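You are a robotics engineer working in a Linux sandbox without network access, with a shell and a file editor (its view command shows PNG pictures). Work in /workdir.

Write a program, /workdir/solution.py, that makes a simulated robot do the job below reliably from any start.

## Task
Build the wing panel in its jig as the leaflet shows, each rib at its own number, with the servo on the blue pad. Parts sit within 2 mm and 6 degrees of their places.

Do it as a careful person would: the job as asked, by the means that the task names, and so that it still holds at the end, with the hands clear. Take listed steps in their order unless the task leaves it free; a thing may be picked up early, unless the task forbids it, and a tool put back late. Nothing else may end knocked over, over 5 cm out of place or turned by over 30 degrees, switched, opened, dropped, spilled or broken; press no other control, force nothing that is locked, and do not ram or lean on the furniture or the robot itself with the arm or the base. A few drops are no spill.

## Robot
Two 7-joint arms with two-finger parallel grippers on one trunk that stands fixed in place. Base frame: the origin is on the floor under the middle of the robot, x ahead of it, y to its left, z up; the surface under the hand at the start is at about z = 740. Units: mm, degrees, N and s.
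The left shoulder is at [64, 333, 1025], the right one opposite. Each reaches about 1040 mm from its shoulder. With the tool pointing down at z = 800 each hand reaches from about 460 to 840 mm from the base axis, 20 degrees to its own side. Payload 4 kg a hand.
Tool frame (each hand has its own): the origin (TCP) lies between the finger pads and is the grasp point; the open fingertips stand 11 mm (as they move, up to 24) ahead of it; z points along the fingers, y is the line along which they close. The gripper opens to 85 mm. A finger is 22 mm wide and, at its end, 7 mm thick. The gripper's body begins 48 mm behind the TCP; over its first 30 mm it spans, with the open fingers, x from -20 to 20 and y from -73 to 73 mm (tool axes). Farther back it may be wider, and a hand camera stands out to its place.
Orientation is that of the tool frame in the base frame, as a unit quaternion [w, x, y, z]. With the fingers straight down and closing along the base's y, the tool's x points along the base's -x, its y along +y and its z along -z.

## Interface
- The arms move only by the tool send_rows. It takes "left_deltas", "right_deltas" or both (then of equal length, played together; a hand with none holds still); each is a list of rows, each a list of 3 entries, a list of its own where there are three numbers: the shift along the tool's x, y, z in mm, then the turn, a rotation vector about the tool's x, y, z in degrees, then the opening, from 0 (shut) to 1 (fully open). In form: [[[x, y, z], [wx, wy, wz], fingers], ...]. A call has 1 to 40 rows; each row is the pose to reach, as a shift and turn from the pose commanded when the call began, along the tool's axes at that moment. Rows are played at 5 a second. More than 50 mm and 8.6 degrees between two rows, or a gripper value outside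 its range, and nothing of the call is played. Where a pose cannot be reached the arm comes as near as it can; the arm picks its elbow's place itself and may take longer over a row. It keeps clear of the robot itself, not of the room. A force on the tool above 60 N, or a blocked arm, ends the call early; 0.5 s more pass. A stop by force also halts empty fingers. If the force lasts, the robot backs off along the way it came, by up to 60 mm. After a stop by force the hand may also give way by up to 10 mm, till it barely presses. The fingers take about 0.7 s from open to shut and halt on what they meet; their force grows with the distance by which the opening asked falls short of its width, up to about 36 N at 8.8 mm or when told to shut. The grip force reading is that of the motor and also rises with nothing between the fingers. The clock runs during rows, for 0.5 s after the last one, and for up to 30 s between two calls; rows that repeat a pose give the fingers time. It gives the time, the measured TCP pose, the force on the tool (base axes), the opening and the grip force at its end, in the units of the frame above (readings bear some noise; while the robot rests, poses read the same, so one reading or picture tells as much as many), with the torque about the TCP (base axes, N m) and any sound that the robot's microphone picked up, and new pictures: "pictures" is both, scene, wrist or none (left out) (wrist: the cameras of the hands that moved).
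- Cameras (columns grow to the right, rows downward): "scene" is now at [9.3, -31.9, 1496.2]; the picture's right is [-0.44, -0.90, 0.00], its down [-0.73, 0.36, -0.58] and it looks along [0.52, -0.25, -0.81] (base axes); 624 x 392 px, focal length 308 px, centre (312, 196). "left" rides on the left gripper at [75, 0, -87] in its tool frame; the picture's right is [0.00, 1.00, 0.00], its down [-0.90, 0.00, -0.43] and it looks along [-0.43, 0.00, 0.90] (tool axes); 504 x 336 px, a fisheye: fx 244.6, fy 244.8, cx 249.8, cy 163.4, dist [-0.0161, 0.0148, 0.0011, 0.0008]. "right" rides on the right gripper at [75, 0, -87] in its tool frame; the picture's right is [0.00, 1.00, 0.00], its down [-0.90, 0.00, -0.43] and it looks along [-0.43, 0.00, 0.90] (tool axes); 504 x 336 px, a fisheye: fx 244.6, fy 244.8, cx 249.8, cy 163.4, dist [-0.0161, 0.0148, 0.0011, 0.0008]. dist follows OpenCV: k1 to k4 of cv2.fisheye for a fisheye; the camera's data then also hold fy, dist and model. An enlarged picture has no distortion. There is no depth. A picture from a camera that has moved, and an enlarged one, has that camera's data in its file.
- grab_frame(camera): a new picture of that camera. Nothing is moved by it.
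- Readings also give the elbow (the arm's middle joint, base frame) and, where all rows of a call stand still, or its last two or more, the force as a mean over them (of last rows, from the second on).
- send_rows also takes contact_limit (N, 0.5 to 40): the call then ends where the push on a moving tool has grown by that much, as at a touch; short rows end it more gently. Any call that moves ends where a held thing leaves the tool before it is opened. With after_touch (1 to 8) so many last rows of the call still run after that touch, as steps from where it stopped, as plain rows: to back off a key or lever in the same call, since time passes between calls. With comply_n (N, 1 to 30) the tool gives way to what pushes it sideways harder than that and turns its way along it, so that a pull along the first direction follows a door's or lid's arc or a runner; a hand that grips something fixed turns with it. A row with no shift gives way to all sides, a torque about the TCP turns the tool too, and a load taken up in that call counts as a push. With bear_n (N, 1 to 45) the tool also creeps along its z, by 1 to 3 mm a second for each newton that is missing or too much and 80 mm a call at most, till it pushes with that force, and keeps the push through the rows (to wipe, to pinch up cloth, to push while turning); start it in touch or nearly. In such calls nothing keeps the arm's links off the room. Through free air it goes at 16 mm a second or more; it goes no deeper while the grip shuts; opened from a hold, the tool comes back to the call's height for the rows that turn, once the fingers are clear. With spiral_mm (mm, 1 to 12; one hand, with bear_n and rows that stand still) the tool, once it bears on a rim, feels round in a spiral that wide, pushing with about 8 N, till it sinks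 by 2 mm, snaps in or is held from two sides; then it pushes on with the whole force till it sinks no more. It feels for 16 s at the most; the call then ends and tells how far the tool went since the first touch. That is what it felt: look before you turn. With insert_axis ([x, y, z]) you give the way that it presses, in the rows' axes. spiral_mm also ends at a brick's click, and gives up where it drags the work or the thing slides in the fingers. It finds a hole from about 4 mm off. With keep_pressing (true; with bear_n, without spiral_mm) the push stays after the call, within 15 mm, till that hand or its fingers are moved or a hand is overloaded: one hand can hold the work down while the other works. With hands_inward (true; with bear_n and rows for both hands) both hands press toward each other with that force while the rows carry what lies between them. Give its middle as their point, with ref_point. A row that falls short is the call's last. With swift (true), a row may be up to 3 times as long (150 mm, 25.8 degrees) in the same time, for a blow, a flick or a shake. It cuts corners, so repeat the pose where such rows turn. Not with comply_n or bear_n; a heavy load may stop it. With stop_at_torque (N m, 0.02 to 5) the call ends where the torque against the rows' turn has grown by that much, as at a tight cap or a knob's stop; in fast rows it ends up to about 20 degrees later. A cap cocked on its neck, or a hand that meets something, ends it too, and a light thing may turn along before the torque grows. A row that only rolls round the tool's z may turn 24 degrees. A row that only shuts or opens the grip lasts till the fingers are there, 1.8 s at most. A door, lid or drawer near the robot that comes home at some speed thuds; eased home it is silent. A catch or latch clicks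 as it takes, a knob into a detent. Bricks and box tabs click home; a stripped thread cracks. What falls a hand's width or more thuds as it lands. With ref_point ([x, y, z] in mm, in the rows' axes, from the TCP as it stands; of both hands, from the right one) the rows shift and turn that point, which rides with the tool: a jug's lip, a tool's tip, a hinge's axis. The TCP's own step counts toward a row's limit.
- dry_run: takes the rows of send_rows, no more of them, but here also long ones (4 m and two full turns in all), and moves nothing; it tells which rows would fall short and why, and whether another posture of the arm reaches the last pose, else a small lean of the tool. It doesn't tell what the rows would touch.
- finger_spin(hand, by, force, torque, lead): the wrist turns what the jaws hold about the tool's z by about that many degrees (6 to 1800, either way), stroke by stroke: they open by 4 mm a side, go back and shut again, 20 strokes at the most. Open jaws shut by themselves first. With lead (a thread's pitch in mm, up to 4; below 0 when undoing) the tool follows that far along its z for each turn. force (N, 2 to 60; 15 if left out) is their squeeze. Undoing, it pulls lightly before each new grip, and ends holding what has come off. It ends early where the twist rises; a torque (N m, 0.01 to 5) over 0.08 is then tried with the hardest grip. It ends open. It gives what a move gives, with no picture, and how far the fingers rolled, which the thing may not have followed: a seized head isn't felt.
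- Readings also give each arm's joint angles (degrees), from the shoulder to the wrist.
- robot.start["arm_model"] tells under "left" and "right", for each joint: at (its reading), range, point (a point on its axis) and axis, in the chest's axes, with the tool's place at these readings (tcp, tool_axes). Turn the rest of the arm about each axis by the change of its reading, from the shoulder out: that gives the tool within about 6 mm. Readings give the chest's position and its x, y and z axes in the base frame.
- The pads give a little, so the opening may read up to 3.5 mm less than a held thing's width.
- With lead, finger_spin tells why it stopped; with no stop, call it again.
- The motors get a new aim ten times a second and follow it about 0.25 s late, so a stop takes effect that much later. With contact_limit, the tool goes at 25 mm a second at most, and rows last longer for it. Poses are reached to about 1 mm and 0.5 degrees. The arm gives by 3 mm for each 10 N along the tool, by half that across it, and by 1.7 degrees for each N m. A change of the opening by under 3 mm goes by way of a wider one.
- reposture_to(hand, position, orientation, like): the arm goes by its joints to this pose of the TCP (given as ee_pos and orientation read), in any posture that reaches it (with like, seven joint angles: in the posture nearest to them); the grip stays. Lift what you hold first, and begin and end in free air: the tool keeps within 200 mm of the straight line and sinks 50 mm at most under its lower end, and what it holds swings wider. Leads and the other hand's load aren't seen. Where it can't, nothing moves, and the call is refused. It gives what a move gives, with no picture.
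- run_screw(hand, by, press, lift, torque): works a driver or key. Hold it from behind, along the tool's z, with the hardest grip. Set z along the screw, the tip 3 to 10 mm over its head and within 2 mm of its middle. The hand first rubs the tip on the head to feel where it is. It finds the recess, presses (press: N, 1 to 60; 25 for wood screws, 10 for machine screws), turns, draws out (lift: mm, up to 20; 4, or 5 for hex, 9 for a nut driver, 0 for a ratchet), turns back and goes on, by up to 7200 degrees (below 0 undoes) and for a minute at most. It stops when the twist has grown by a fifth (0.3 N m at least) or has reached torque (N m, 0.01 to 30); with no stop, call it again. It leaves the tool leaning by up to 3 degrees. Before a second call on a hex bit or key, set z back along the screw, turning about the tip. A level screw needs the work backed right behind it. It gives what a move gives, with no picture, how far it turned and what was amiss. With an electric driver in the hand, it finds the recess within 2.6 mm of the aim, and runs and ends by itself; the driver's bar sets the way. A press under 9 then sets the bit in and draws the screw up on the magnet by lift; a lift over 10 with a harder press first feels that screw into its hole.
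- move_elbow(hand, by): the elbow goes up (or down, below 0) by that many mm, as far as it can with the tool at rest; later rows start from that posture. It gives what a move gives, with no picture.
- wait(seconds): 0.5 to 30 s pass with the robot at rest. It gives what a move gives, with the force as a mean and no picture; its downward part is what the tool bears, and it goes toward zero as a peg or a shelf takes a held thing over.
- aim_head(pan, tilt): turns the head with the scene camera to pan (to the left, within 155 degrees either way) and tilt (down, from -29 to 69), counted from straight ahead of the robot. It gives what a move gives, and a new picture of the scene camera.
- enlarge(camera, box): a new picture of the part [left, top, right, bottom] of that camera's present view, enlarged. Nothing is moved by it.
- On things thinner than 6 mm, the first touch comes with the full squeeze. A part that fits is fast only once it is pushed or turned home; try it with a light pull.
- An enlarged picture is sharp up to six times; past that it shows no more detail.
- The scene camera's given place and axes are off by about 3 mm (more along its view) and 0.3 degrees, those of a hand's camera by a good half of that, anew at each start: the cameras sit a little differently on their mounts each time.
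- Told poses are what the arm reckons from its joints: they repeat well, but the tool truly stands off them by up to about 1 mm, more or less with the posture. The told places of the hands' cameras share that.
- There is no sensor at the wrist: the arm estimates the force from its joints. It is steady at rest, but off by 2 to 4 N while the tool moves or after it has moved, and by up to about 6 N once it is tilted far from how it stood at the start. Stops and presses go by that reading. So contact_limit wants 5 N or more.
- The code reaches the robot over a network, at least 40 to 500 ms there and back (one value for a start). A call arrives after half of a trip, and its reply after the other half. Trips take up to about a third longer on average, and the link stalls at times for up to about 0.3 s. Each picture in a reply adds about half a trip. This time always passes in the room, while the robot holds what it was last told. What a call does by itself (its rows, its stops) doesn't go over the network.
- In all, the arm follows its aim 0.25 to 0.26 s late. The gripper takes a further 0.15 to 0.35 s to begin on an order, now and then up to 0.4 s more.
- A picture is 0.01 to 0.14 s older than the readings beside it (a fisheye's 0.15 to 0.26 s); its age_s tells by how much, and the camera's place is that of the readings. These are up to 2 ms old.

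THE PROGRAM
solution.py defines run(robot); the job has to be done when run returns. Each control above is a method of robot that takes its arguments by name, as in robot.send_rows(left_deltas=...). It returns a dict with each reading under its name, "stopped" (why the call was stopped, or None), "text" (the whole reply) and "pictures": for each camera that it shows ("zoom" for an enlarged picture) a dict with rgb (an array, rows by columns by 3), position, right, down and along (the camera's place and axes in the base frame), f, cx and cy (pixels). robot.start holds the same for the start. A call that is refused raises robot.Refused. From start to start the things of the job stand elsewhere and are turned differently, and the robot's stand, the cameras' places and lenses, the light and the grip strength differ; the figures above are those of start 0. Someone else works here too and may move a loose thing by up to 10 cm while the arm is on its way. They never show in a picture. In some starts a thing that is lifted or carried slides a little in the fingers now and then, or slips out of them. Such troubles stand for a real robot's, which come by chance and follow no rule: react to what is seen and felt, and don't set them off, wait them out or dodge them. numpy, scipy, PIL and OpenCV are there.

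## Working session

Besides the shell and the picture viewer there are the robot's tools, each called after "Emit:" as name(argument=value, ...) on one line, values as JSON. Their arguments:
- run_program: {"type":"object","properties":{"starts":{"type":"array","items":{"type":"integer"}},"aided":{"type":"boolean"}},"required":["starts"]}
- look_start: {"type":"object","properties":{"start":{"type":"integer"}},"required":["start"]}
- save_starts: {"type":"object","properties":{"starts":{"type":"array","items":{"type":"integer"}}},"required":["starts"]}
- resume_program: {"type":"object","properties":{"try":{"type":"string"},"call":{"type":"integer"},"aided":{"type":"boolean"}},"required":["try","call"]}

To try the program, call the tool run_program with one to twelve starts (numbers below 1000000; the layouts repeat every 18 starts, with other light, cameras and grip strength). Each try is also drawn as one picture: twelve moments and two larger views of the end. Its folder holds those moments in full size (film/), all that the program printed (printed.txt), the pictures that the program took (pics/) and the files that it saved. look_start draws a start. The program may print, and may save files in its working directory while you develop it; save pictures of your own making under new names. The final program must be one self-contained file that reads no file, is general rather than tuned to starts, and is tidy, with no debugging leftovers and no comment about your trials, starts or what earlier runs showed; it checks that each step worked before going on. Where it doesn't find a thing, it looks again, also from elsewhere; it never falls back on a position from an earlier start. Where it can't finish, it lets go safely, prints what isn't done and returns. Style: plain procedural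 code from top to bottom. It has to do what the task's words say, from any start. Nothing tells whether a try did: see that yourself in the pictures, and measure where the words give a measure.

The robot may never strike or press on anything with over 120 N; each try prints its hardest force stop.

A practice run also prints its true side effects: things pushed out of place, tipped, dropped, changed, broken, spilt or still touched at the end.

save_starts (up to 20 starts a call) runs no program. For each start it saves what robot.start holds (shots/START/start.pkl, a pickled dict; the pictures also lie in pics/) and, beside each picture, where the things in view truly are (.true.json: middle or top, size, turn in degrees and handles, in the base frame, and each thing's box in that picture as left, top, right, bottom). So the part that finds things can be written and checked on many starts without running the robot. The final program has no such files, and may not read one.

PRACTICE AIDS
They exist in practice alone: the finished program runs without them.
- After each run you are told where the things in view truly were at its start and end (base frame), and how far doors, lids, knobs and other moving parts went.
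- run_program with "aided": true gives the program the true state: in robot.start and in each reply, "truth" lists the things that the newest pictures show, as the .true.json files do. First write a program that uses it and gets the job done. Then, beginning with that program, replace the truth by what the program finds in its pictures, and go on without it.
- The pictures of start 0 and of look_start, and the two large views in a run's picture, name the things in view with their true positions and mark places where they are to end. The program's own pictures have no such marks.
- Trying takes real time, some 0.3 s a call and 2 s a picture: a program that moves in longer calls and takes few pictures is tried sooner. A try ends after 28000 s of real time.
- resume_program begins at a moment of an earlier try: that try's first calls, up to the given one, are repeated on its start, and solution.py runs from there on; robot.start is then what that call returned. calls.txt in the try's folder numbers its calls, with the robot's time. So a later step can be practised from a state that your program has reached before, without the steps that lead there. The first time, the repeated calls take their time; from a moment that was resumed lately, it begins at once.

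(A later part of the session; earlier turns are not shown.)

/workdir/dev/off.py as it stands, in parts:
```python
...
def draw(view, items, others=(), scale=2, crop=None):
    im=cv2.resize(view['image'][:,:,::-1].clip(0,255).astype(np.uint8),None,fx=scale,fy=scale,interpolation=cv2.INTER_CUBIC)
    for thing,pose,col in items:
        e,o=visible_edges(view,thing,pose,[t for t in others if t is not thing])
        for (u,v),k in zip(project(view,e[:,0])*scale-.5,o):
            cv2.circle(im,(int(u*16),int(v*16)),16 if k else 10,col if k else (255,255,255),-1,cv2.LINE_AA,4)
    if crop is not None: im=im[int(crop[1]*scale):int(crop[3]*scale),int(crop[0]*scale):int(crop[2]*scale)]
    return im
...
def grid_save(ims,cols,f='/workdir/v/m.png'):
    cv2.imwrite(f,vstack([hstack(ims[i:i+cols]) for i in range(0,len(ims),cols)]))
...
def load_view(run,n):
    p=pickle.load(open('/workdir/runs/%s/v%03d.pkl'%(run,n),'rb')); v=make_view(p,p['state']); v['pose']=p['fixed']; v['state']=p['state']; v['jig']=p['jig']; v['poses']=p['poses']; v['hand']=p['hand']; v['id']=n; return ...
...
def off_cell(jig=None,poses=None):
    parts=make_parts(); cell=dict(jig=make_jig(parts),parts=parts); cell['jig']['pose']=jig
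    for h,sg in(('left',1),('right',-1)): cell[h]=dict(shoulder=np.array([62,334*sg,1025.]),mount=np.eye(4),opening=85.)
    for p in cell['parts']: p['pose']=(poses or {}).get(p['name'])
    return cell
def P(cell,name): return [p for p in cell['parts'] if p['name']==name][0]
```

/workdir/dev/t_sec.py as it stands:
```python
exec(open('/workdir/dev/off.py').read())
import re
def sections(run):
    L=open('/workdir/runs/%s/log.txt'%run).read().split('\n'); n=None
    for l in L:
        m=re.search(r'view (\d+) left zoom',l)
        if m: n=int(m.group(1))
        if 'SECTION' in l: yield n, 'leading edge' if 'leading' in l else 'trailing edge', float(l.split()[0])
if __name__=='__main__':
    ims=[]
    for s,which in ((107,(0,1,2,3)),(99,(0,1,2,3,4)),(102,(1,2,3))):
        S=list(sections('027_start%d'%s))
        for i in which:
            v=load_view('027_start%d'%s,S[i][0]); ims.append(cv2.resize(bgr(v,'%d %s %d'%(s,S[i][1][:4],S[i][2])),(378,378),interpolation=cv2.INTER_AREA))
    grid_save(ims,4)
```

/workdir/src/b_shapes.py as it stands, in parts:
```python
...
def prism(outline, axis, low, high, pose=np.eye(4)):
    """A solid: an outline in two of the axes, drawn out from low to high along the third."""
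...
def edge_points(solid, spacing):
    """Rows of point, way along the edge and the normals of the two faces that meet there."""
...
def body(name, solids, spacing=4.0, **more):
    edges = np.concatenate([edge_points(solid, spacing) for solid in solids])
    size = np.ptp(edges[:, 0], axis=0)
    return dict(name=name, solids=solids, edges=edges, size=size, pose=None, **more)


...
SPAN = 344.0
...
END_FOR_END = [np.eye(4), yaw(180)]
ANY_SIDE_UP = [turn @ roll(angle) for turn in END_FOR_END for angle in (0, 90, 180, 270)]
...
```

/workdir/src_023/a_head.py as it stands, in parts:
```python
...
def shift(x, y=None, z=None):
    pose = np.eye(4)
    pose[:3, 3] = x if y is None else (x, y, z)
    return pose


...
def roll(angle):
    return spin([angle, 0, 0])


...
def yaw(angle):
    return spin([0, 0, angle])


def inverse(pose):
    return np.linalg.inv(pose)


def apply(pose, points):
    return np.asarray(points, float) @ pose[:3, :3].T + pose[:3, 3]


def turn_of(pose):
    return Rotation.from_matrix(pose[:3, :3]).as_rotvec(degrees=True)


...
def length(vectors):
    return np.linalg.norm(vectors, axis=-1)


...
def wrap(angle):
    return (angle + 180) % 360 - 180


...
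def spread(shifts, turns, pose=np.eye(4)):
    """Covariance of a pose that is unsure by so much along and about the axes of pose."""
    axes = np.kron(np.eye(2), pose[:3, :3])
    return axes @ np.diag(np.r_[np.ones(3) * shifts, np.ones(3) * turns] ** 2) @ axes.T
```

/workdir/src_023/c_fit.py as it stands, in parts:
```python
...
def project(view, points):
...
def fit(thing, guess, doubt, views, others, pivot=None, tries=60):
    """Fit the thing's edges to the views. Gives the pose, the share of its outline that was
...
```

```bash
cd /workdir && cat src/e_motion.py; cat dev/build.py; cat dev/tail.py; cat dev/edg.py; cat dev/lg.sh
```

```text
# ---------------------------------------------------------------- moving
# The cell is a dict with the robot, its last reply, the jig, the parts and each hand's state.

class Setback(Exception):
    """A step went wrong, and the part has to be looked for again."""


def pointing(heading, tilt=0.0):
    """The tool with its camera towards heading, tilted that way from straight down."""
    return yaw(heading) @ pitch(-tilt) @ roll(180)


def swing_and_heading(pose):
    swing = unit(np.cross(-UP, pose[:3, 2])) * np.degrees(np.arccos(np.clip(-pose[2, 2], -1, 1)))
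    return swing, bearing((spin(-swing) @ pose)[:3, 0])


def wrist(cell, hand, pose):
    """Where the wrist is for a pose of the tool, seen from the shoulder."""
    return pose[:3, 3] - WRIST * pose[:3, 2] - cell[hand]['shoulder']


def twist(cell, hand, pose):
    """About how far the last joint is turned at a pose of the tool."""
    return wrap(swing_and_heading(pose)[1] - bearing(wrist(cell, hand, pose)))


def reachable(cell, hand, pose):
    offset = wrist(cell, hand, pose)
    span = length(offset)
    if not 255 < span < 716 or offset[0] < 110 or abs(twist(cell, hand, pose)) > 150:
        return False
    droop = np.arccos((span ** 2 + FOREARM ** 2 - UPPER_ARM ** 2) / (2 * span * FOREARM))
    forearm = np.cos(droop) * offset / span - np.sin(droop) * unit(UP - offset * offset[2] / span ** 2)
    elbow_ahead = (offset - FOREARM * forearm)[:2] @ unit(offset[:2])
    return forearm @ pose[:3, 2] > -0.33 and elbow_ahead > 0.2 * UPPER_ARM


def tool_pose(cell, hand):
    return told_pose(cell['reply'], hand)


def finger_gap(cell, hand):
    return cell['reply'][hand + '_finger_gap']


def waypoints(cell, hand, target, step, load=None):
    """Poses that go straight to the target, turning the way that the last joint allows.
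    With a load (its middle, in tool axes) it is the load that goes straight and stays level."""
    start, pivot = cell[hand]['aim'], np.zeros(3) if load is None else load
    (swing, heading), (last_swing, last_heading) = swing_and_heading(start), swing_and_heading(target)
    joint = cell['reply'][hand + '_joint angles'][6] * (1 if hand == 'right' else -1)
    turn = wrap(last_heading - heading)
    if abs(turn) > 20:
        wanted = twist(cell, hand, target) - joint + wrap(bearing(wrist(cell, hand, target))
                                                          - bearing(wrist(cell, hand, start)))
        turn = wanted + wrap(turn - wanted)
    carried = 0 if load is None else turn
    last_swing = apply(yaw(-carried), last_swing)
    first, last = apply(start, pivot), apply(target, pivot)
    angle = abs(turn) + length(last_swing - swing)
    count = int(max((length(last - first) + np.radians(angle) * length(pivot)) / step, angle / 8)) + 1
    return [shift(first + t * (last - first)) @ yaw(t * carried) @ spin(swing + t * (last_swing - swing))
            @ pointing(heading + t * (turn - carried)) @ shift(-pivot) for t in np.arange(1, count + 1) / count]


def play(cell, hand, path, **options):
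    """Play a path; gives the reason if it was cut short. The aim is the pose that the arm was
    last told, drawn towards its readings."""
    arm = cell[hand]
    steps = [inverse(arm['aim']) @ pose for pose in path]
    rows = [[step[:3, 3].tolist(), turn_of(step).tolist(), arm['opening'] / 85] for step in steps]
    cell['reply'] = cell['robot'].send_rows(**{hand + '_deltas': rows}, **options)
    error = inverse(path[-1]) @ tool_pose(cell, hand)
    off = max(length(error[:3, 3]), 2.2 * length(turn_of(error)))
    share = 1.0 if cell['reply']['stopped'] or off > 1.8 else 0.3
    arm['aim'] = path[-1] @ shift(share * error[:3, 3]) @ spin(share * turn_of(error))
    return cell['reply']['stopped'] or ('out of reach' if off > 8 else None)


def follow(cell, hand, path, **options):
    """Play a path of any length; gives the reason if it was stopped."""
    for first in range(0, len(path), 22):
        stopped = play(cell, hand, path[max(0, first - 1):first + 22], **options)
        if stopped:
            return stopped
    return None


def move(cell, hand, target, opening=None, step=40.0, load=None):
    if opening is not None:
        cell[hand]['opening'] = float(np.clip(opening, 0, 85))
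    return follow(cell, hand, waypoints(cell, hand, target, step, load) + [target] * 2)


def roll_hand(cell, hand, angle):
    """Turn the hand about the line of its fingers."""
    start, count = cell[hand]['aim'], int(abs(angle) / 8) + 1
    return follow(cell, hand, [start @ yaw(angle * min(1, (i + 1) / count)) for i in range(count + 2)])


def creep(cell, hand, target, limit=8.0):
    """Go slowly to the target. Gives the reason if a touch or a slip has ended the move."""
    return follow(cell, hand, waypoints(cell, hand, target, 2.0), contact_limit=limit)


def set_fingers(cell, hand, opening):
    cell[hand]['opening'] = float(np.clip(opening, 0, 85))
    play(cell, hand, [cell[hand]['aim']] * 4)


def contorted(cell):
    """Whether the right elbow has swung round behind the shoulder."""
    joints = cell['reply']['right_joint angles']
    return joints[1] < -5 or max(abs(joints[0]), abs(joints[2])) > 110


def unwind(cell):
    """Bring the right arm back into its ordinary posture, high above the bench."""
    now = cell['right']['aim']
    move(cell, 'right', raised(now, max(0, BENCH + 240 - now[2, 3])))
    cell['reply'] = cell['robot'].reposture_to(hand='right', position=[450, -330, BENCH + 290],
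                                               orientation=[0, 1, 0, 0], like=[0, 20, 0, 95, 0, 65, 0])
    cell['right']['aim'] = tool_pose(cell, 'right')


def travel(cell, target, opening):
    """Take the empty right hand to the target, above all that stands on the bench; whether it got there."""
    level = cell['jig']['pose'][2, 3] + 95
    for _ in range(2):
        if contorted(cell):
            unwind(cell)
        now = cell['right']['aim']
        if length(now[:2, 3] - target[:2, 3]) > 5 or length(turn_of(inverse(now) @ target)) > 5:
            if now[2, 3] < level - 10:
                move(cell, 'right', raised(now, level - now[2, 3]))
            if target[2, 3] < level - 10:
                move(cell, 'right', raised(target, level - target[2, 3]), opening)
        if not contorted(cell):
            stopped = move(cell, 'right', target, opening)
            if not contorted(cell):
                return not stopped
    return False


def park_left(cell):
    park = shift(420, 480, 1080) @ pointing(-90, 50)
    now = cell['left']['aim']
    if length(now[:3, 3] - park[:3, 3]) > 20 and length(turn_of(inverse(now) @ park)) > 60:
        move(cell, 'left', shift(park[:3, 3] - now[:3, 3]) @ now)
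    if length(turn_of(inverse(now) @ park)) + length(now[:3, 3] - park[:3, 3]) > 20:
        move(cell, 'left', park, opening=85)


# ---------------------------------------------------------------- keeping clear

def placed(cell, but=()):
    """The jig and the parts whose pose is known."""
    return [cell['jig']] + [part for part in cell['parts'] if part['pose'] is not None
                            and not any(part is other for other in but)]


def core_of(part, pose=None):
    return apply(part['pose'] if pose is None else pose, part['core'])


def apart(part, pose, other):
    """The largest distance between the part's points in two poses."""
    return length(apply(pose, part['edges'][:, 0]) - apply(other, part['edges'][:, 0])).max()


def gap_between(part, pose, other):
    """The distance, seen from above, between the middles of the part at a pose and of another one."""
    return cKDTree(core_of(other)[:, :2]).query(core_of(part, pose)[:, :2])[0].min()


def obstacle_points(things):
    return np.concatenate([apply(thing['pose'], thing.get('posts', thing['edges'][:, 0])) for thing in things])


def ground_height(points, floors=GROUND):
    """The height of the board, mat or bench under points in jig axes."""
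    height = np.full(points.shape[:-1], -1000.0)
    for solid in floors[::-1]:
        over = np.all((points[..., :2] > solid['low'][:2]) & (points[..., :2] < solid['high'][:2]), -1)
        height[over] = solid['high'][2]
    return height


def box_distances(lows, highs, points):
    """Distances from points to boxes, below zero inside."""
    beyond = np.maximum(lows[:, None] - points, points - highs[:, None])
    return length(np.maximum(beyond, 0)) + np.minimum(beyond.max(-1), 0)


def clearance(cell, pose, gap, points):
    """The room between the gripper and the points or the zones to keep out of, and its
    height above the ground."""
    lows, highs = gripper_boxes(gap)
    local = apply(inverse(pose), points)
    local = local[np.all(np.abs(local - (10, 0, -60)) < (120, 100, 115), 1)]
    corners = (lows[:, None] + CORNERS * (highs - lows)[:, None] + (CORNERS - 0.5) * (2, 2, 0)).reshape(-1, 3)
    corners = apply(inverse(cell['jig']['pose']) @ pose, corners)
    room = min(box_distances(lows, highs, local).min(initial=99), box_distances(*KEEP_OUT, corners).min())
    return room, np.min(corners[:, 2] - ground_height(corners))
import sys, glob
parts=[open(f).read() for f in sorted(glob.glob('/workdir/src/[a-z]_*.py'))]
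text=parts[0].rstrip('\n')+'\n'
for p in parts[1:]: text+='\n\n'+p.strip('\n')+'\n'
for f in sys.argv[1:]: text+='\n\n'+open('/workdir/dev/'+f+'.py').read()
open('/workdir/solution.py','w').write(text)
print(len(text.split('\n')),'lines')
# ---- development logging
import pickle as _pk, time as _time
np.set_printoptions(precision=2, suppress=True, linewidth=200)
_S = dict(n=0, cell=None, f=None)
def log(*a):
    if _S['f'] is None: _S['f'] = open('log.txt', 'w')
    t = _S['cell']['reply']['time_s'] if _S['cell'] else 0
    _S['f'].write('%6.1f ' % t + ' '.join(str(x) for x in a) + '\n'); _S['f'].flush()
def _rel(cell, pose):
    j = cell['jig']['pose']
    p = pose if j is None else inverse(j) @ pose
    return p
def _diff(A, B):
    D = inverse(B) @ A; return np.r_[A[:3, 3] - B[:3, 3], B[:3, :3] @ turn_of(D)]
_play = play
def play(cell, hand, path, **options):
    _S['cell'] = cell
    s = _play(cell, hand, path, **options); r = cell['reply']
    p = _rel(cell, path[-1]); sw, hd = swing_and_heading(p)
    extra = [l[:160] for l in r['text'].split('\n') if 'sound' in l or 'short by' in l or 'heard' in l]
    log('   .', hand[0], len(path), np.round(p[:3, 3], 1), 'h%.0f s%.0f' % (hd, length(sw)), 'res', np.round(_diff(tool_pose(cell, hand), path[-1]), 1), 'F', r[hand + '_force'], 'gap', r[hand + '_finger_gap'], (s or '')[11:70], *extra)
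    return s
_hand_view = hand_view
def hand_view(cell, hand, picture):
    _S['cell'] = cell
    v = _hand_view(cell, hand, picture); _S['n'] += 1; v['id'] = _S['n']
    state = {k: x for k, x in cell['reply'].items() if k not in ('pictures', 'text', 'arm_model')}
    _pk.dump(dict(picture, state=state, hand=hand, fixed=v['pose'], jig=cell['jig']['pose'], poses={p['name']: p['pose'] for p in cell['parts']}), open('v%03d.pkl' % _S['n'], 'wb'))
    log('   view', _S['n'], hand, 'zoom' if v['dist'] is None else '')
    return v
def _J(cell, pose):
    if pose is None: return None
    p = inverse(cell['jig']['pose']) @ pose; l = level_line(p)
    return '%s y%.1f p%.1f r%.0f' % (np.round(p[:3, 3], 1), bearing(p[:3, 0]), np.degrees(np.arcsin(p[2, 0])), turn_of(inverse(l) @ p)[0])
def _err(cell, part, pose):
    return np.round(_diff(pose, nearest_goal(cell, part, pose)), 2)
def _wrap(name, after=None, before=None):
    f = globals()[name]
    def g(*a, **k):
        if before: before(*a, **k)
        try: r = f(*a, **k)
        except Setback as e:
            if not getattr(e, 'logged', 0): log('SETBACK in', name, e); e.logged = 1
            raise
        if after: after(r, *a, **k)
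        return r
    globals()[name] = g
_lastfit = {}; _lastmatch = {}
_wrap('fit', lambda r, *a, **k: _lastfit.update(r))
_wrap('match', lambda r, *a, **k: _lastmatch.update(r))
_wrap('anchor', lambda r, *a: log('   anchor %.2f %d' % (_lastfit['share'], _lastfit['count'])) if _lastfit['share'] < 0.6 else None)
_wrap('confirm', lambda r, cell, part, *a, **k: log('  confirm', part['name'], r, '%.2f/%.2f %d' % (_lastmatch['share'], _lastmatch['colour'], _lastmatch['count']), _J(cell, part['pose']), 'S' * int(seated(cell, part))))
_wrap('identify', lambda r, cell, parts, pose, *a: log('  identify', _J(cell, pose), '->', r['part']['name'], '%.2f %.2f/%.2f' % (r['score'], r['share'], r['colour']), _J(cell, r.get('pose'))))
_wrap('search', lambda r, cell, part, *a: log('SEARCHED', part['name'], r, _J(cell, part['pose'])), lambda cell, part, *a: log('SEARCH', part['name'], _J(cell, part['last'])))
_wrap('plan_grasp', lambda r, cell, part, *a, **k: log('  grasp', part['name'], r and ('cost %.1f open %.1f w %.1f' % (r['cost'], r['opening'], r['width']), bool(r['grounded']), np.round(apply(inverse(r['grip']), [0, 0, 24]), 1), 'h%.0f s%.0f' % (swing_and_heading(r['tool'])[1], length(swing_and_heading(r['tool'])[0])))))
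_wrap('measure_held', lambda r, cell, part, tool, grip, *a: log('  held', '%.2f %d' % (_lastfit['share'], _lastfit['count']), 'err', _err(cell, part, tool @ r), 'tip', np.round(apply(inverse(r), [0, 0, 24]), 1), 'chg %.1f' % apart(part, r, grip)))
_wrap('lower', lambda r, cell, part, *a: log(' LOWER', part['name'], r))
for _n in ('take', 'pick', 'haul', 'check_hold', 'fetch', 'locate'): _wrap(_n)
_wrap('put_aside', lambda r, cell, part, *a: log('PUTASIDE', part['name'], _J(cell, part['pose'])))
_wrap('turn_over', lambda r, cell, part: log('TURNED', part['name']), lambda cell, part: log('TURN', part['name']))
_wrap('lay_down', None, lambda cell, hand: log('LAYDOWN', hand))
_wrap('inspect', lambda r, cell: log('INSPECTED unseated', [p['name'] for p in cell['parts'] if not seated(cell, p)][:3], 'lost', [p['name'] for p in cell['parts'] if p['pose'] is None]), lambda cell: log('INSPECT'))
_wrap('seat', lambda r, cell, part: log(' SEAT', part['name'], r, part['pose'] is not None and _err(cell, part, part['pose']), seated(cell, part)))
_wrap('advance', None, lambda cell, part: log('=====', part['name']))
_wrap('find_jig', lambda r, cell: log('FINDJIG', r, cell['jig']['pose'] is not None and cell['jig']['pose'][:3, 3]))
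_wrap('calibrate', lambda r, cell: log('JIG', cell['jig']['pose'][:3, 3], turn_of(cell['jig']['pose']), 'mount', apply(cell['right']['mount'], CAMERA) - CAMERA))
_wrap('unwind', lambda r, cell: log('UNWOUND', cell['reply']['right_joint angles']), lambda cell: log('UNWIND', cell['reply']['right_joint angles']))
_wrap('lengthwise', lambda r, cell, part, pose, views: log('  ends %.2f' % (inverse(pose) @ r)[0, 3]) if r is not pose else None)
_wrap('inspect', lambda r, cell: log('  jig now', cell['jig']['pose'][:3, 3], turn_of(cell['jig']['pose'])))
_wrap('stand_up', lambda r, cell, part: log('STOOD', _J(cell, part['pose'])), lambda cell, part: log('STANDUP'))
_wrap('pair_of', lambda r, cell, part, other: log('PAIR', part['name'], other and other['name'], r is not None))
_wrap('shove', lambda r, cell, part: log('SHOVED', part['name'], _J(cell, part['pose'])), lambda cell, part: log('SHOVE'))
_wrap('check_section', lambda r, cell, part: log('SECTION', part['name'], _J(cell, tool_pose(cell, 'right') @ part['grip']), np.array(_shares[-8:])))
_shares = []
_wrap('fit', lambda r, *a, **k: _shares.append(r['share']))
# ---- development: only the two edge strips, dropped or mistaken on purpose
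class _Done(BaseException): pass
_start = int(os.getcwd().split('start')[-1].split('/')[0] or 0)
_RATE.update(edge=1.0, comb=0, rib=0, top=0, servo=0)
_adv2 = advance
def advance(cell, part):
    if part['kind'] != 'edge' or cell['reply']['time_s'] > 1100: raise _Done()
    _adv2(cell, part)
_search2 = search
def search(cell, part):
    if cell['reply']['time_s'] > 1100: raise _Done()
    return _search2(cell, part)
_survey2 = survey
def survey(cell):
    _survey2(cell)
    ps = cell['parts']; ps[:4] = ps[2:4] + ps[:2]
    ps[:] = [p for p in ps if p['pose'] is not None or p['kind'] == 'edge']
    if _start % 3 < 2:
        p = ps[1 - _start % 3]
        if p['pose'] is not None:
            p.update(pose=resting(cell, p, p['pose'] @ roll(180)), strayed=True, injected=True); log('CORRUPT', p['name'])
_run2 = run
def run(robot):
    try: _run2(robot)
    except _Done: print('done', [seated(_S['cell'], p) for p in _S['cell']['parts'][:2]])
#!/bin/bash
# lg.sh RUN from to [all]
if [ -z "$4" ]; then awk -v a=$2 -v b=$3 '$1>=a && $1<=b' /workdir/runs/$1/log.txt | grep -v -E '^ *[0-9.]+ +(\.|view|anchor) ' | sed -e 's/  */ /g' -e 's/np\.//' | cut -c1-150
else awk -v a=$2 -v b=$3 '$1>=a && $1<=b' /workdir/runs/$1/log.txt | sed -e 's/  */ /g' -e 's/np\.//' -e 's/(right hand): the force on the tool changed by as mu/TOUCH/' | cut -c1-170; fi
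```

```bash
cd /workdir && for s in $(seq 99 110); do echo == $s; grep -E "SECTION|CORRUPT" runs/027_start$s/log.txt | sed -e 's/  */ /g' | cut -c1-160; done
```

```text
== 99
 66.8 CORRUPT trailing edge
 283.1 SECTION leading edge [ 10.4 -0.2 130. ] y-89.8 p-0.2 r90 [0.21 0.27 0.36 0.2 0.2 0.37 0.06 0.15]
 476.0 SECTION leading edge [ 10.9 0.6 127.7] y-90.2 p0.0 r90 [0.62 0.54 0.62 0.28 0.42 0.78 0.38 0.43]
 611.4 SECTION leading edge [ 10. 0. 130.1] y89.8 p-0.1 r-0 [0.67 0.43 0.42 0.35 0.46 0.55 0.35 0.45]
 740.8 SECTION trailing edge [ 10.3 -0.5 129.4] y89.8 p0.0 r-180 [0.77 0.28 0.88 0.15 0.84 0.28 0.78 0.26]
 857.6 SECTION trailing edge [ 10.5 -0.1 130. ] y-90.2 p-0.0 r-0 [0.84 0.28 0.91 0.31 0.95 0.24 0.83 0.35]
== 100
 59.4 CORRUPT leading edge
1024.3 SECTION leading edge [ 9.9 0.2 130.8] y89.7 p0.1 r180 [0.27 0.37 0.59 0.12 0.32 0.26 0.01 0.46]
1125.1 SECTION leading edge [ 10. 0.1 129.5] y90.0 p0.0 r0 [0.6 0.51 0.31 0.43 0.4 0.5 0.37 0.43]
== 101
 193.9 SECTION leading edge [ 9.8 0.4 129.5] y-90.0 p0.1 r-90 [0.26 0.33 0.11 0.34 0.23 0.31 0.1 0.46]
 317.4 SECTION leading edge [ 10.5 -0.2 129.4] y89.9 p0.3 r-0 [0.61 0.42 0.49 0.37 0.41 0.6 0.28 0.54]
== 102
 62.3 CORRUPT trailing edge
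 275.2 SECTION leading edge [ 9.4 0.6 130.4] y90.1 p-0.1 r-0 [0.6 0.43 0.35 0.34 0.46 0.59 0.21 0.46]
 394.8 SECTION trailing edge [ 10.4 -0.3 130. ] y89.7 p-0.1 r-0 [0.82 0.23 0.79 0.14 0.77 0.25 0.8 0.31]
 535.7 SECTION trailing edge [ 11.1 0. 129.7] y89.9 p0.1 r-180 [0.76 0.25 0.89 0.39 0.79 0.24 0.76 0.34]
 642.6 SECTION trailing edge [ 10.2 -0.1 130.2] y-89.8 p-0.1 r-0 [0.72 0.2 0.76 0.14 0.76 0.22 0.65 0.19]
 702.9 SECTION trailing edge [ 10.6 0.1 129.9] y-89.7 p0.1 r-0 [0.62 0.31 0.68 0.14 0.79 0.24 0.66 0.34]
 858.8 SECTION trailing edge [ 10.1 -0.2 130.9] y-90.3 p-0.0 r-0 [0.64 0.08 0.66 0.21 0.69 0.05 0.54 0.18]
 938.8 SECTION trailing edge [ 9.4 -0.3 130.7] y89.9 p0.2 r-0 [0.63 0.11 0.61 0.14 0.61 0.12 0.62 0.16]
1030.8 SECTION trailing edge [ 10.1 0.5 129.7] y-90.0 p0.1 r-0 [0.68 0.25 0.89 0.14 0.9 0.25 0.84 0.19]
== 103
 62.2 CORRUPT leading edge
 147.9 SECTION leading edge [ 10.5 0. 130.2] y-90.0 p-0.1 r90 [0.25 0.34 0.17 0.16 0.2 0.36 0.09 0.14]
 260.1 SECTION leading edge [ 9.6 -0.3 130.9] y-90.0 p0.1 r90 [0.41 0.52 0.53 0.16 0.37 0.56 0.13 0.54]
 454.7 SECTION leading edge [ 9.1 0.3 129.5] y90.2 p0.0 r180 [0.38 0.43 0.61 0.3 0.55 0.42 0.18 0.47]
 563.7 SECTION leading edge [ 9.6 0.4 129.7] y89.9 p0.0 r0 [0.61 0.44 0.35 0.28 0.44 0.4 0.38 0.46]
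 729.6 SECTION trailing edge [ 10.1 -0.1 129.9] y89.8 p-0.1 r-180 [0.65 0.15 0.8 0.15 0.72 0.17 0.63 0.25]
 840.1 SECTION trailing edge [ 10.4 0.1 129.9] y-89.8 p-0.1 r-180 [0.75 0.13 0.7 0.15 0.68 0.14 0.75 0.23]
 950.2 SECTION trailing edge [ 9.5 -0.2 130.2] y90.0 p0.3 r180 [0.57 0.12 0.78 0.16 0.64 0.15 0.6 0.24]
1060.4 SECTION trailing edge [ 11. -0.4 129.3] y-89.8 p-0.1 r0 [0.64 0.07 0.82 0.16 0.82 0.14 0.7 0.23]
== 104
== 105
 64.8 CORRUPT trailing edge
 417.2 SECTION leading edge [ 9.3 0.1 129.6] y90.3 p0.1 r90 [0.24 0.32 0.05 0.05 0.18 0.29 0.06 0.07]
 524.2 SECTION leading edge [ 9.4 -0.1 130.1] y89.7 p0.1 r0 [0.75 0.5 0.39 0.38 0.43 0.69 0.61 0.57]
 604.0 SECTION leading edge [ 9.1 -0. 129.3] y90.1 p-0.1 r90 [0.45 0.73 0.23 0.39 0.41 0.68 0.23 0.33]
1137.6 SECTION leading edge [ 10. -0.2 129.9] y90.1 p-0.1 r-0 [0.64 0.46 0.39 0.34 0.47 0.61 0.42 0.42]
== 106
 60.1 CORRUPT leading edge
 299.4 SECTION leading edge [ 10.4 0.2 130.2] y90.1 p0.1 r-0 [0.73 0.42 0.34 0.36 0.49 0.46 0.3 0.43]
 447.7 SECTION trailing edge [ 10.4 0.6 129.4] y89.7 p-0.2 r-180 [0.86 0.26 0.9 0.14 0.79 0.25 0.78 0.32]
 551.8 SECTION trailing edge [ 9. 0. 129.3] y89.5 p0.0 r-180 [0.72 0.17 0.86 0.15 0.81 0.17 0.76 0.26]
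 652.0 SECTION trailing edge [ 9.8 0.1 130.6] y89.9 p-0.0 r-180 [0.7 0.03 0.77 0.15 0.77 0.03 0.65 0.15]
 756.8 SECTION trailing edge [ 9.5 -0.1 130.3] y89.9 p-0.0 r180 [0.72 0.12 0.76 0.14 0.7 0.17 0.66 0.22]
 860.4 SECTION trailing edge [ 9.9 -0. 129.4] y-89.9 p-0.2 r0 [0.88 0.27 0.95 0.14 0.96 0.24 0.79 0.34]
 917.7 SECTION trailing edge [ 10.2 -0.4 130.1] y-89.9 p-0.0 r180 [0.59 0.13 0.63 0.15 0.64 0.15 0.67 0.24]
1027.6 SECTION trailing edge [ 10.3 0. 129.8] y90.1 p0.3 r180 [0.84 0.26 0.84 0.71 0.75 0.25 0.83 0.32]
1130.2 SECTION trailing edge [ 8.8 -0.1 130.3] y89.9 p-0.0 r180 [0.67 0.04 0.85 0.16 0.84 0.15 0.59 0.14]
== 107
 218.6 SECTION leading edge [ 10. -0.2 129.5] y90.1 p0.1 r180 [0.3 0.41 0.66 0.14 0.53 0.4 0.12 0.56]
 323.0 SECTION leading edge [ 10. -0.3 130.5] y89.7 p-0.2 r0 [0.67 0.39 0.4 0.35 0.45 0.58 0.34 0.47]
 480.8 SECTION trailing edge [ 10.1 -0.7 130.2] y90.0 p-0.1 r180 [0.67 0.16 0.82 0.13 0.8 0.11 0.63 0.22]
 586.5 SECTION trailing edge [ 10.2 0.1 129.5] y-90.0 p-0.1 r-180 [0.82 0.25 0.83 0.13 0.78 0.24 0.84 0.33]
 698.6 SECTION trailing edge [ 10. -0.3 129.2] y89.8 p0.1 r-180 [0.76 0.24 0.86 0.32 0.82 0.24 0.77 0.33]
 804.2 SECTION trailing edge [ 9.6 -0.3 129.5] y-90.1 p-0.1 r-180 [0.65 0.18 0.63 0.14 0.64 0.18 0.71 0.26]
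 915.0 SECTION trailing edge [ 10.1 -0.1 129.8] y90.0 p-0.0 r-180 [0.69 0.16 0.85 0.13 0.77 0.17 0.58 0.19]
1021.3 SECTION trailing edge [ 10.6 -0.1 129.6] y90.1 p0.1 r-180 [0.64 0.23 0.86 0.13 0.8 0.22 0.84 0.33]
1126.1 SECTION trailing edge [ 10.2 -0. 130.3] y89.8 p0.1 r-180 [0.58 0.02 0.81 0.14 0.7 0.02 0.6 0.13]
== 108
 60.4 CORRUPT trailing edge
 463.9 SECTION leading edge [ 9.7 0.5 129.2] y90.1 p0.1 r-180 [0.3 0.4 0.63 0.16 0.5 0.39 0.1 0.51]
 567.1 SECTION leading edge [ 10.1 0.2 130.4] y-90.2 p-0.0 r90 [0.62 0.5 0.36 0.37 0.42 0.69 0.36 0.39]
 675.5 SECTION leading edge [ 10.6 -0.5 129.4] y-89.7 p-0.2 r90 [0.45 0.52 0.41 0.29 0.45 0.64 0.38 0.37]
 884.3 SECTION leading edge [ 10. -0.8 129.4] y90.1 p0.3 r-0 [0.59 0.48 0.36 0.37 0.42 0.5 0.37 0.44]
 994.1 SECTION trailing edge [ 10.9 -0.3 129.5] y-89.9 p-0.0 r0 [0.71 0.22 0.7 0.33 0.74 0.22 0.7 0.32]
== 109
 64.8 CORRUPT leading edge
 158.5 SECTION leading edge [ 9.9 -0.1 130.5] y89.9 p0.0 r-180 [0.5 0.45 0.69 0.15 0.59 0.62 0.44 0.59]
 276.6 SECTION leading edge [ 9.5 0.2 130. ] y89.7 p0.0 r-0 [0.66 0.43 0.38 0.35 0.45 0.48 0.39 0.5 ]
== 110
 284.3 SECTION leading edge [ 9.3 0.2 129.7] y89.9 p-0.1 r-0 [0.6 0.41 0.36 0.34 0.46 0.52 0.29 0.35]
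 453.6 SECTION trailing edge [ 9.3 -0.6 130. ] y90.0 p-0.1 r-180 [0.67 0.1 0.79 0.15 0.71 0.08 0.24 0.18]
 569.6 SECTION trailing edge [ 10.4 -0.2 130.9] y-90.0 p0.2 r-0 [0.55 0.1 0.67 0.13 0.69 0.11 0.66 0.22]
 639.2 SECTION trailing edge [ 8.4 0.3 129.5] y-90.0 p0.2 r180 [0.54 0.14 0.59 0.13 0.67 0.1 0.68 0.23]
 759.9 SECTION trailing edge [ 9.9 -0.2 130.7] y89.9 p-0.5 r180 [0.65 0.1 0.76 0.14 0.66 0.1 0.58 0.2 ]
 870.7 SECTION trailing edge [ 10.6 0.1 130.3] y-90.0 p-0.0 r180 [0.74 0.16 0.68 0.24 0.64 0.12 0.74 0.22]
 991.9 SECTION trailing edge [ 10.5 -0.3 130.7] y-90.1 p0.2 r0 [0.63 0.12 0.68 0.13 0.7 0.1 0.61 0.2 ]
```

```bash
cd /workdir && python3 dev/t_sec.py
```

```text
(no output)
```

```bash
cd /workdir && cat > dev/t_sec2.py <<'EOF'
exec(open('/workdir/dev/t_sec.py').read().split("if __name__")[0])
if __name__=='__main__':
    ims=[]
    for s,i in ((107,2),(107,3),(99,3),(99,4),(107,1),(99,2)):
        S=list(sections('027_start%d'%s)); n,name,t=S[i]
        v=load_view('027_start%d'%s,n); cell=off_cell(v['jig']); part=P(cell,name)
        pose=v['jig']@shift(10,0,130)@yaw(90); end=apply(pose,[SPAN/2,0,0]); edges=edge_points(part['solids'][0],0.7)
        stubs=dict(part,edges=edges[np.abs(edges[:,0,0])>SPAN/2-8])
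        fits=[fit(stubs,pose@turn,spread((3,2,3),(5,.3,.3),pose),[v],[],pivot=end,tries=150) for turn in ANY_SIDE_UP]
        print(s,t,name,np.array([f['share'] for f in fits]),v['image'].shape,v['focal'])
        k=0
        im=draw(v,[(stubs,fits[k]['pose'],(0,0,255))],scale=1)
        ims.append(cv2.resize(im,(500,500),interpolation=cv2.INTER_AREA))
    grid_save(ims,3)
EOF
python3 dev/t_sec2.py
```

```text
107 480.8 trailing edge [0.67 0.17 0.82 0.13 0.8  0.12 0.63 0.23] (504, 504, 3) [1242.8 1242.8]
107 586.5 trailing edge [0.86 0.25 0.83 0.31 0.78 0.23 0.84 0.33] (504, 504, 3) [1255.9 1255.9]
99 740.8 trailing edge [0.77 0.28 0.88 0.39 0.84 0.26 0.78 0.26] (504, 504, 3) [1252.6 1252.6]
99 857.6 trailing edge [0.84 0.32 0.91 0.66 0.94 0.25 0.83 0.35] (504, 504, 3) [1249.3 1249.3]
107 323.0 leading edge [0.67 0.39 0.41 0.35 0.46 0.59 0.39 0.4 ] (504, 504, 3) [1249.3 1249.3]
99 611.4 leading edge [0.67 0.42 0.42 0.35 0.48 0.53 0.36 0.43] (504, 504, 3) [1255.9 1255.9]
```

View /workdir/v/m.png

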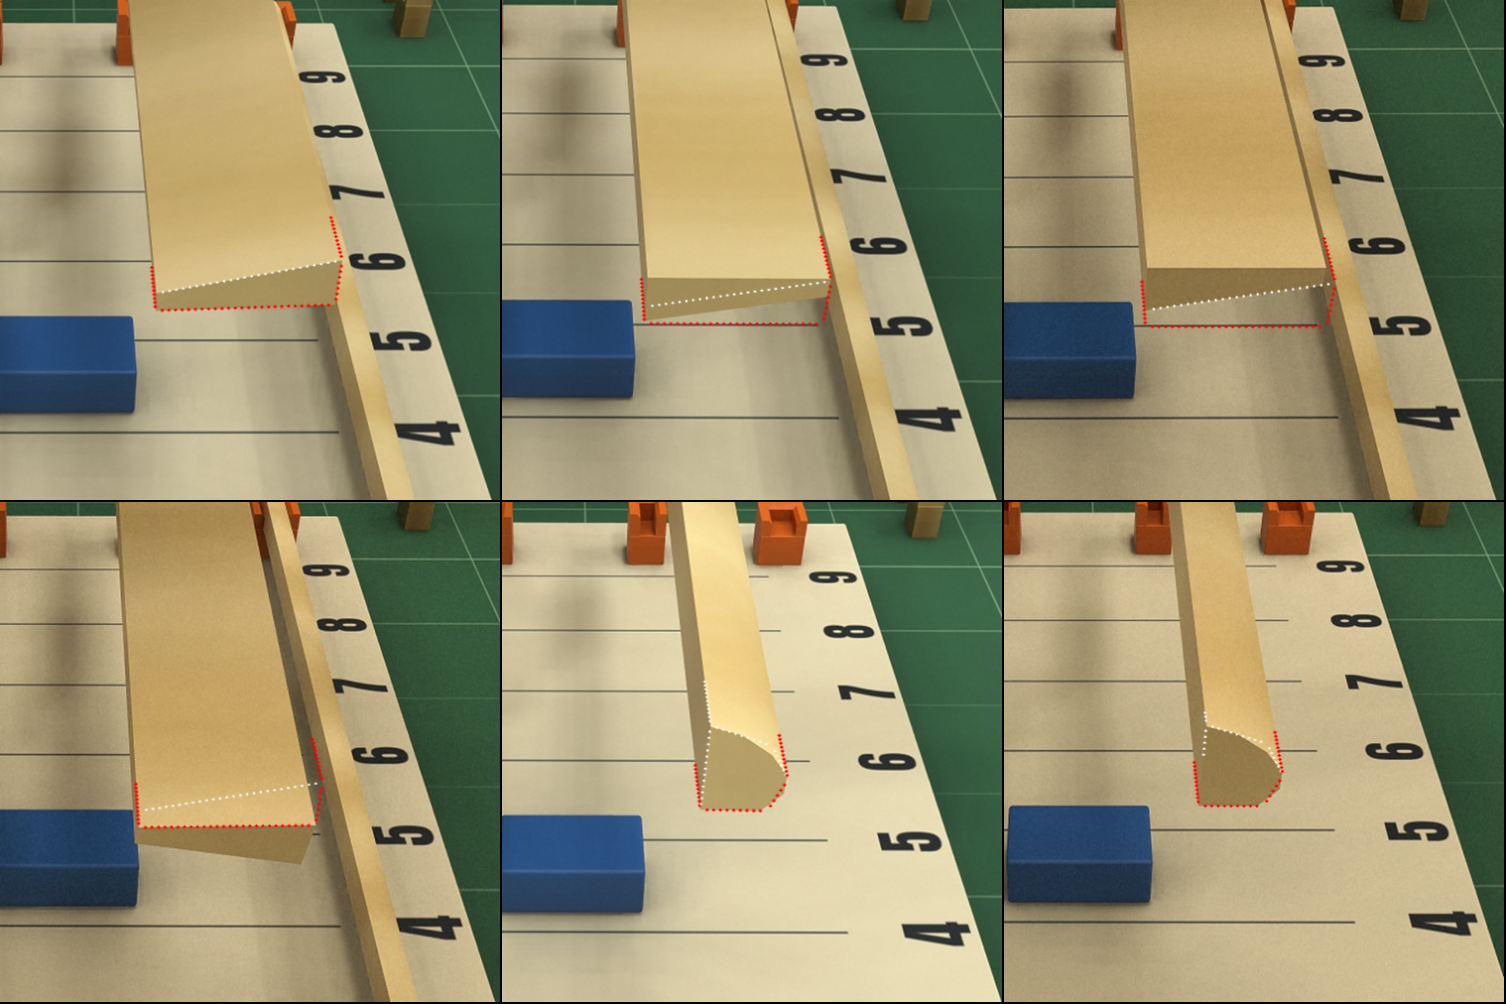

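```bash
cd /workdir && cat > dev/t_sec3.py <<'EOF'
exec(open('/workdir/dev/t_sec.py').read().split("if __name__")[0])
def section_fit(part,pose,v):
    end=apply(pose,[SPAN/2,0,0]); outline=part['solids'][0]['outline']
    flat=part['size'][1]>12
    res=[]
    for side,flip in zip((1,-1),END_FOR_END):
        face=body('face',[prism(outline,0,-0.05,0.05,shift(side*SPAN/2,0,0))],0.5)
        for a in range(0,360,90 if flat else 15):
            f=fit(face,pose@flip@roll(a),spread((2,2,2),(2 if flat else 4,.3,.3),pose),[v],[],pivot=end,tries=100)
            res.append((f['share'],side,a,f,face))
    res.sort(key=lambda r:-r[0]); return res
if __name__=='__main__':
    want=sys.argv[1]; ims=[]
    for s in range(99,111):
      for n,name,t in sections('027_start%d'%s):
        if not name.startswith(want): continue
        v=load_view('027_start%d'%s,n); cell=off_cell(v['jig']); part=P(cell,name)
        pose=v['jig']@shift(10,0,130)@yaw(90); t0=time.time()
        res=section_fit(part,pose,v); b=res[0]
        second=next(r for r in res if r[1]!=b[1] or abs(wrap(r[2]-b[2]))>35)
        print(s,int(t),'best %.2f %d %d | %.2f %d %d'%(*b[:3],*second[:3]),'%.1fs'%(time.time()-t0))
        c=project(v,apply(b[3]['pose'],[b[1]*SPAN/2,0,0])); c=np.clip(c,125,379)
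        im=draw(v,[(dict(b[4],edges=b[4]['edges'][::2]),b[3]['pose'],(0,0,255))],scale=1,crop=(c[0]-125,c[1]-80,c[0]+125,c[1]+80))
        im=cv2.resize(im,(250,160)); cv2.putText(im,'%d %d: %d %d'%(s,t,b[1],b[2]),(3,14),0,.5,(255,0,0),1); ims.append(im)
    grid_save(ims,6)
EOF
python3 dev/t_sec3.py trail
```

```text
99 740 best 0.87 -1 0 | 0.80 1 180 0.2s
99 857 best 0.49 -1 0 | 0.46 1 0 0.2s
102 394 best 0.82 1 180 | 0.82 -1 0 0.2s
102 535 best 0.77 1 180 | 0.50 -1 0 0.1s
102 642 best 0.78 -1 180 | 0.78 1 0 0.1s
102 702 best 0.78 1 180 | 0.47 -1 0 0.2s
102 858 best 0.45 1 0 | 0.41 -1 0 0.1s
102 938 best 0.88 -1 0 | 0.79 1 180 0.1s
102 1030 best 0.89 -1 0 | 0.83 1 180 0.1s
103 729 best 0.84 1 0 | 0.82 -1 180 0.1s
103 840 best 0.87 1 180 | 0.86 -1 0 0.1s
103 950 best 0.91 -1 0 | 0.82 1 180 0.2s
103 1060 best 0.89 -1 180 | 0.83 1 0 0.1s
106 447 best 0.88 1 0 | 0.81 -1 180 0.1s
106 551 best 0.87 1 180 | 0.85 -1 0 0.2s
106 652 best 0.84 1 0 | 0.52 -1 0 0.2s
106 756 best 0.88 -1 0 | 0.83 1 180 0.2s
106 860 best 0.87 1 0 | 0.82 -1 180 0.1s
106 917 best 0.77 1 180 | 0.47 1 0 0.2s
106 1027 best 0.82 1 180 | 0.77 -1 0 0.1s
106 1130 best 0.84 1 0 | 0.80 -1 180 0.1s
107 480 best 0.82 1 0 | 0.47 -1 0 0.1s
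107 586 best 0.79 -1 0 | 0.75 1 180 0.2s
107 698 best 0.76 -1 0 | 0.41 1 0 0.1s
107 804 best 0.83 -1 180 | 0.79 1 0 0.2s
107 915 best 0.73 1 0 | 0.72 -1 180 0.1s
107 1021 best 0.81 -1 0 | 0.79 1 180 0.1s
107 1126 best 0.82 1 0 | 0.76 -1 180 0.1s
108 994 best 0.77 -1 0 | 0.71 1 0 0.1s
110 453 best 0.41 1 0 | 0.39 -1 0 0.2s
110 569 best 0.80 -1 0 | 0.73 1 180 0.2s
110 639 best 0.83 -1 180 | 0.76 1 0 0.2s
110 759 best 0.80 1 0 | 0.74 -1 180 0.1s
110 870 best 0.79 -1 0 | 0.76 1 180 0.2s
110 991 best 0.77 1 180 | 0.75 -1 0 0.1s
```

View /workdir/v/m.png

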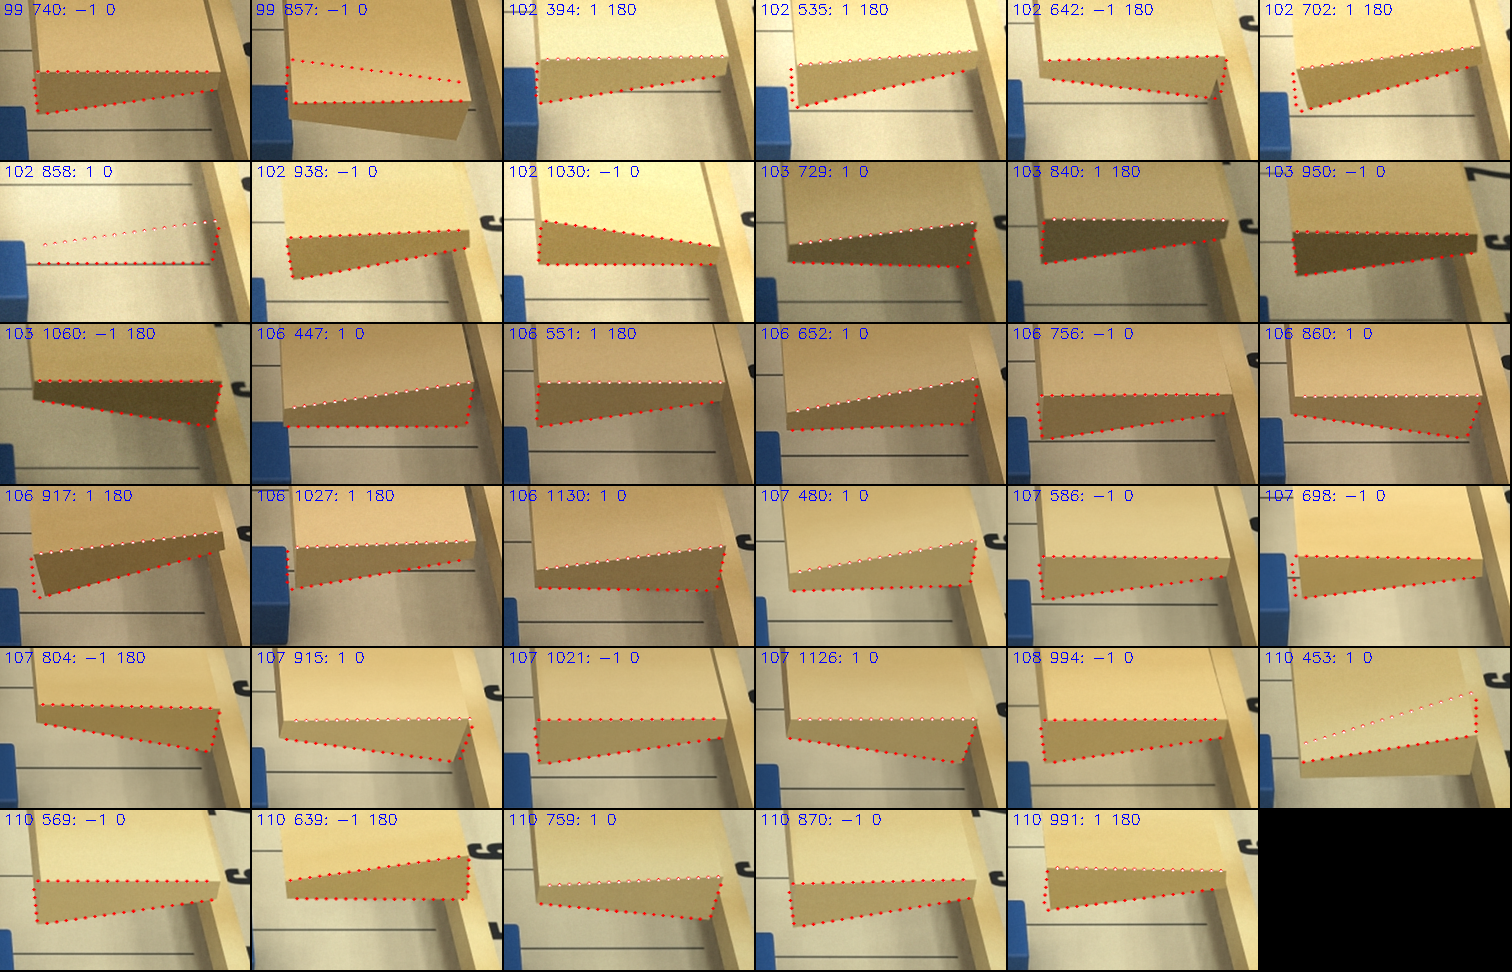

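```bash
cd /workdir && python3 - <<'EOF'
s=open('dev/t_sec3.py').read()
a=s.index('def section_fit'); b=s.index("if __name__=='__main__':\n    want")
s=s[:a]+'''def section_fit(part,pose,v):
    end=pose@shift(SPAN/2,0,0); flat=part['size'][1]>12
    face=body('face',[prism(part['solids'][0]['outline'],0,0,0.1)],0.5)
    res=[]
    for (side,flip),a,sl in product(zip((1,-1),END_FOR_END),range(0,360,90 if flat else 15),(-10,-5,0,5,10)):
        turn=flip@roll(a)
        f=fit(face,end@shift(sl,0,0)@turn,spread(2,(3,.1,.1),end),[v],[])
        res.append((f['share']-length(turn_of(inverse(end@turn)@f['pose']))/50,side,a,f,face))
    res.sort(key=lambda r:-r[0]); return res
'''+s[b:].replace("[b[1]*SPAN/2,0,0]","[0,0,0]")
open('dev/t_sec3.py','w').write(s)
EOF
python3 dev/t_sec3.py trail; cp v/m.png v/m1.png; python3 dev/t_sec3.py lead
```

```text
99 740 best 0.89 1 180 | 0.76 1 0 0.5s
99 857 best 0.76 -1 180 | 0.60 1 0 0.5s
102 394 best 0.86 1 180 | 0.67 -1 0 0.5s
102 535 best 0.81 1 180 | 0.62 -1 0 0.5s
102 642 best 0.84 -1 180 | 0.71 1 0 0.5s
102 702 best 0.75 1 180 | 0.59 -1 0 0.5s
102 858 best 0.72 1 0 | 0.53 -1 180 0.5s
102 938 best 0.84 1 180 | 0.68 -1 0 0.5s
102 1030 best 0.94 -1 0 | 0.73 1 180 0.5s
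103 729 best 0.86 1 0 | 0.77 -1 180 0.5s
103 840 best 0.91 1 180 | 0.75 -1 0 0.5s
103 950 best 0.92 1 180 | 0.79 -1 0 0.5s
103 1060 best 0.95 -1 180 | 0.75 1 0 0.5s
106 447 best 0.90 1 0 | 0.70 -1 180 0.5s
106 551 best 0.91 1 180 | 0.79 1 0 0.5s
106 652 best 0.82 1 0 | 0.65 -1 180 0.5s
106 756 best 0.88 1 180 | 0.70 -1 0 0.5s
106 860 best 0.86 -1 180 | 0.69 1 0 0.5s
106 917 best 0.74 1 180 | 0.58 -1 0 0.5s
106 1027 best 0.83 1 180 | 0.65 -1 0 0.5s
106 1130 best 0.85 1 0 | 0.73 -1 180 0.5s
107 480 best 0.83 1 0 | 0.64 -1 180 0.5s
107 586 best 0.83 1 180 | 0.67 -1 0 0.5s
107 698 best 0.88 1 180 | 0.74 -1 0 0.5s
107 804 best 0.83 -1 180 | 0.70 -1 0 0.5s
107 915 best 0.80 -1 180 | 0.63 1 0 0.5s
107 1021 best 0.86 1 180 | 0.77 1 0 0.5s
107 1126 best 0.81 -1 180 | 0.70 -1 0 0.5s
108 994 best 0.85 1 180 | 0.75 1 0 0.5s
110 453 best 0.70 1 0 | 0.58 -1 180 0.5s
110 569 best 0.86 1 180 | 0.69 -1 0 0.5s
110 639 best 0.88 1 0 | 0.70 -1 180 0.5s
110 759 best 0.77 -1 180 | 0.69 1 0 0.5s
110 870 best 0.83 1 180 | 0.66 1 0 0.5s
110 991 best 0.84 1 180 | 0.74 -1 0 0.5s
99 283 best 0.76 1 135 | 0.62 -1 315 2.5s
99 476 best 0.77 -1 90 | 0.66 1 210 2.3s
99 611 best 0.69 1 0 | 0.58 -1 90 2.3s
100 1024 best 0.80 1 180 | 0.70 -1 270 2.4s
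100 1125 best 0.63 1 0 | 0.60 -1 75 2.6s
101 193 best 0.83 1 165 | 0.67 -1 285 2.5s
101 317 best 0.70 1 195 | 0.69 -1 105 2.3s
102 275 best 0.71 1 0 | 0.60 -1 75 2.4s
103 147 best 0.79 1 180 | 0.65 -1 270 2.5s
103 260 best 0.78 -1 270 | 0.62 1 165 2.5s
103 454 best 0.75 1 195 | 0.65 -1 255 2.5s
103 563 best 0.77 1 0 | 0.63 -1 75 2.5s
105 417 best 0.46 -1 285 | 0.42 1 180 2.4s
105 524 best 0.72 1 105 | 0.63 1 15 2.5s
105 604 best 0.72 1 90 | 0.57 -1 0 2.5s
105 1137 best 0.64 1 0 | 0.58 -1 75 2.5s
106 299 best 0.68 1 0 | 0.59 -1 75 2.4s
107 218 best 0.75 1 180 | 0.66 -1 270 2.4s
107 323 best 0.73 1 0 | 0.58 1 240 2.6s
108 463 best 0.76 1 180 | 0.67 -1 270 2.5s
108 567 best 0.70 1 0 | 0.59 -1 90 2.5s
108 675 best 0.68 -1 90 | 0.60 1 210 2.5s
108 884 best 0.65 1 0 | 0.59 -1 300 2.5s
109 158 best 0.83 1 180 | 0.73 -1 270 2.5s
109 276 best 0.71 1 0 | 0.60 1 225 2.5s
110 284 best 0.69 1 0 | 0.56 -1 75 2.5s
```

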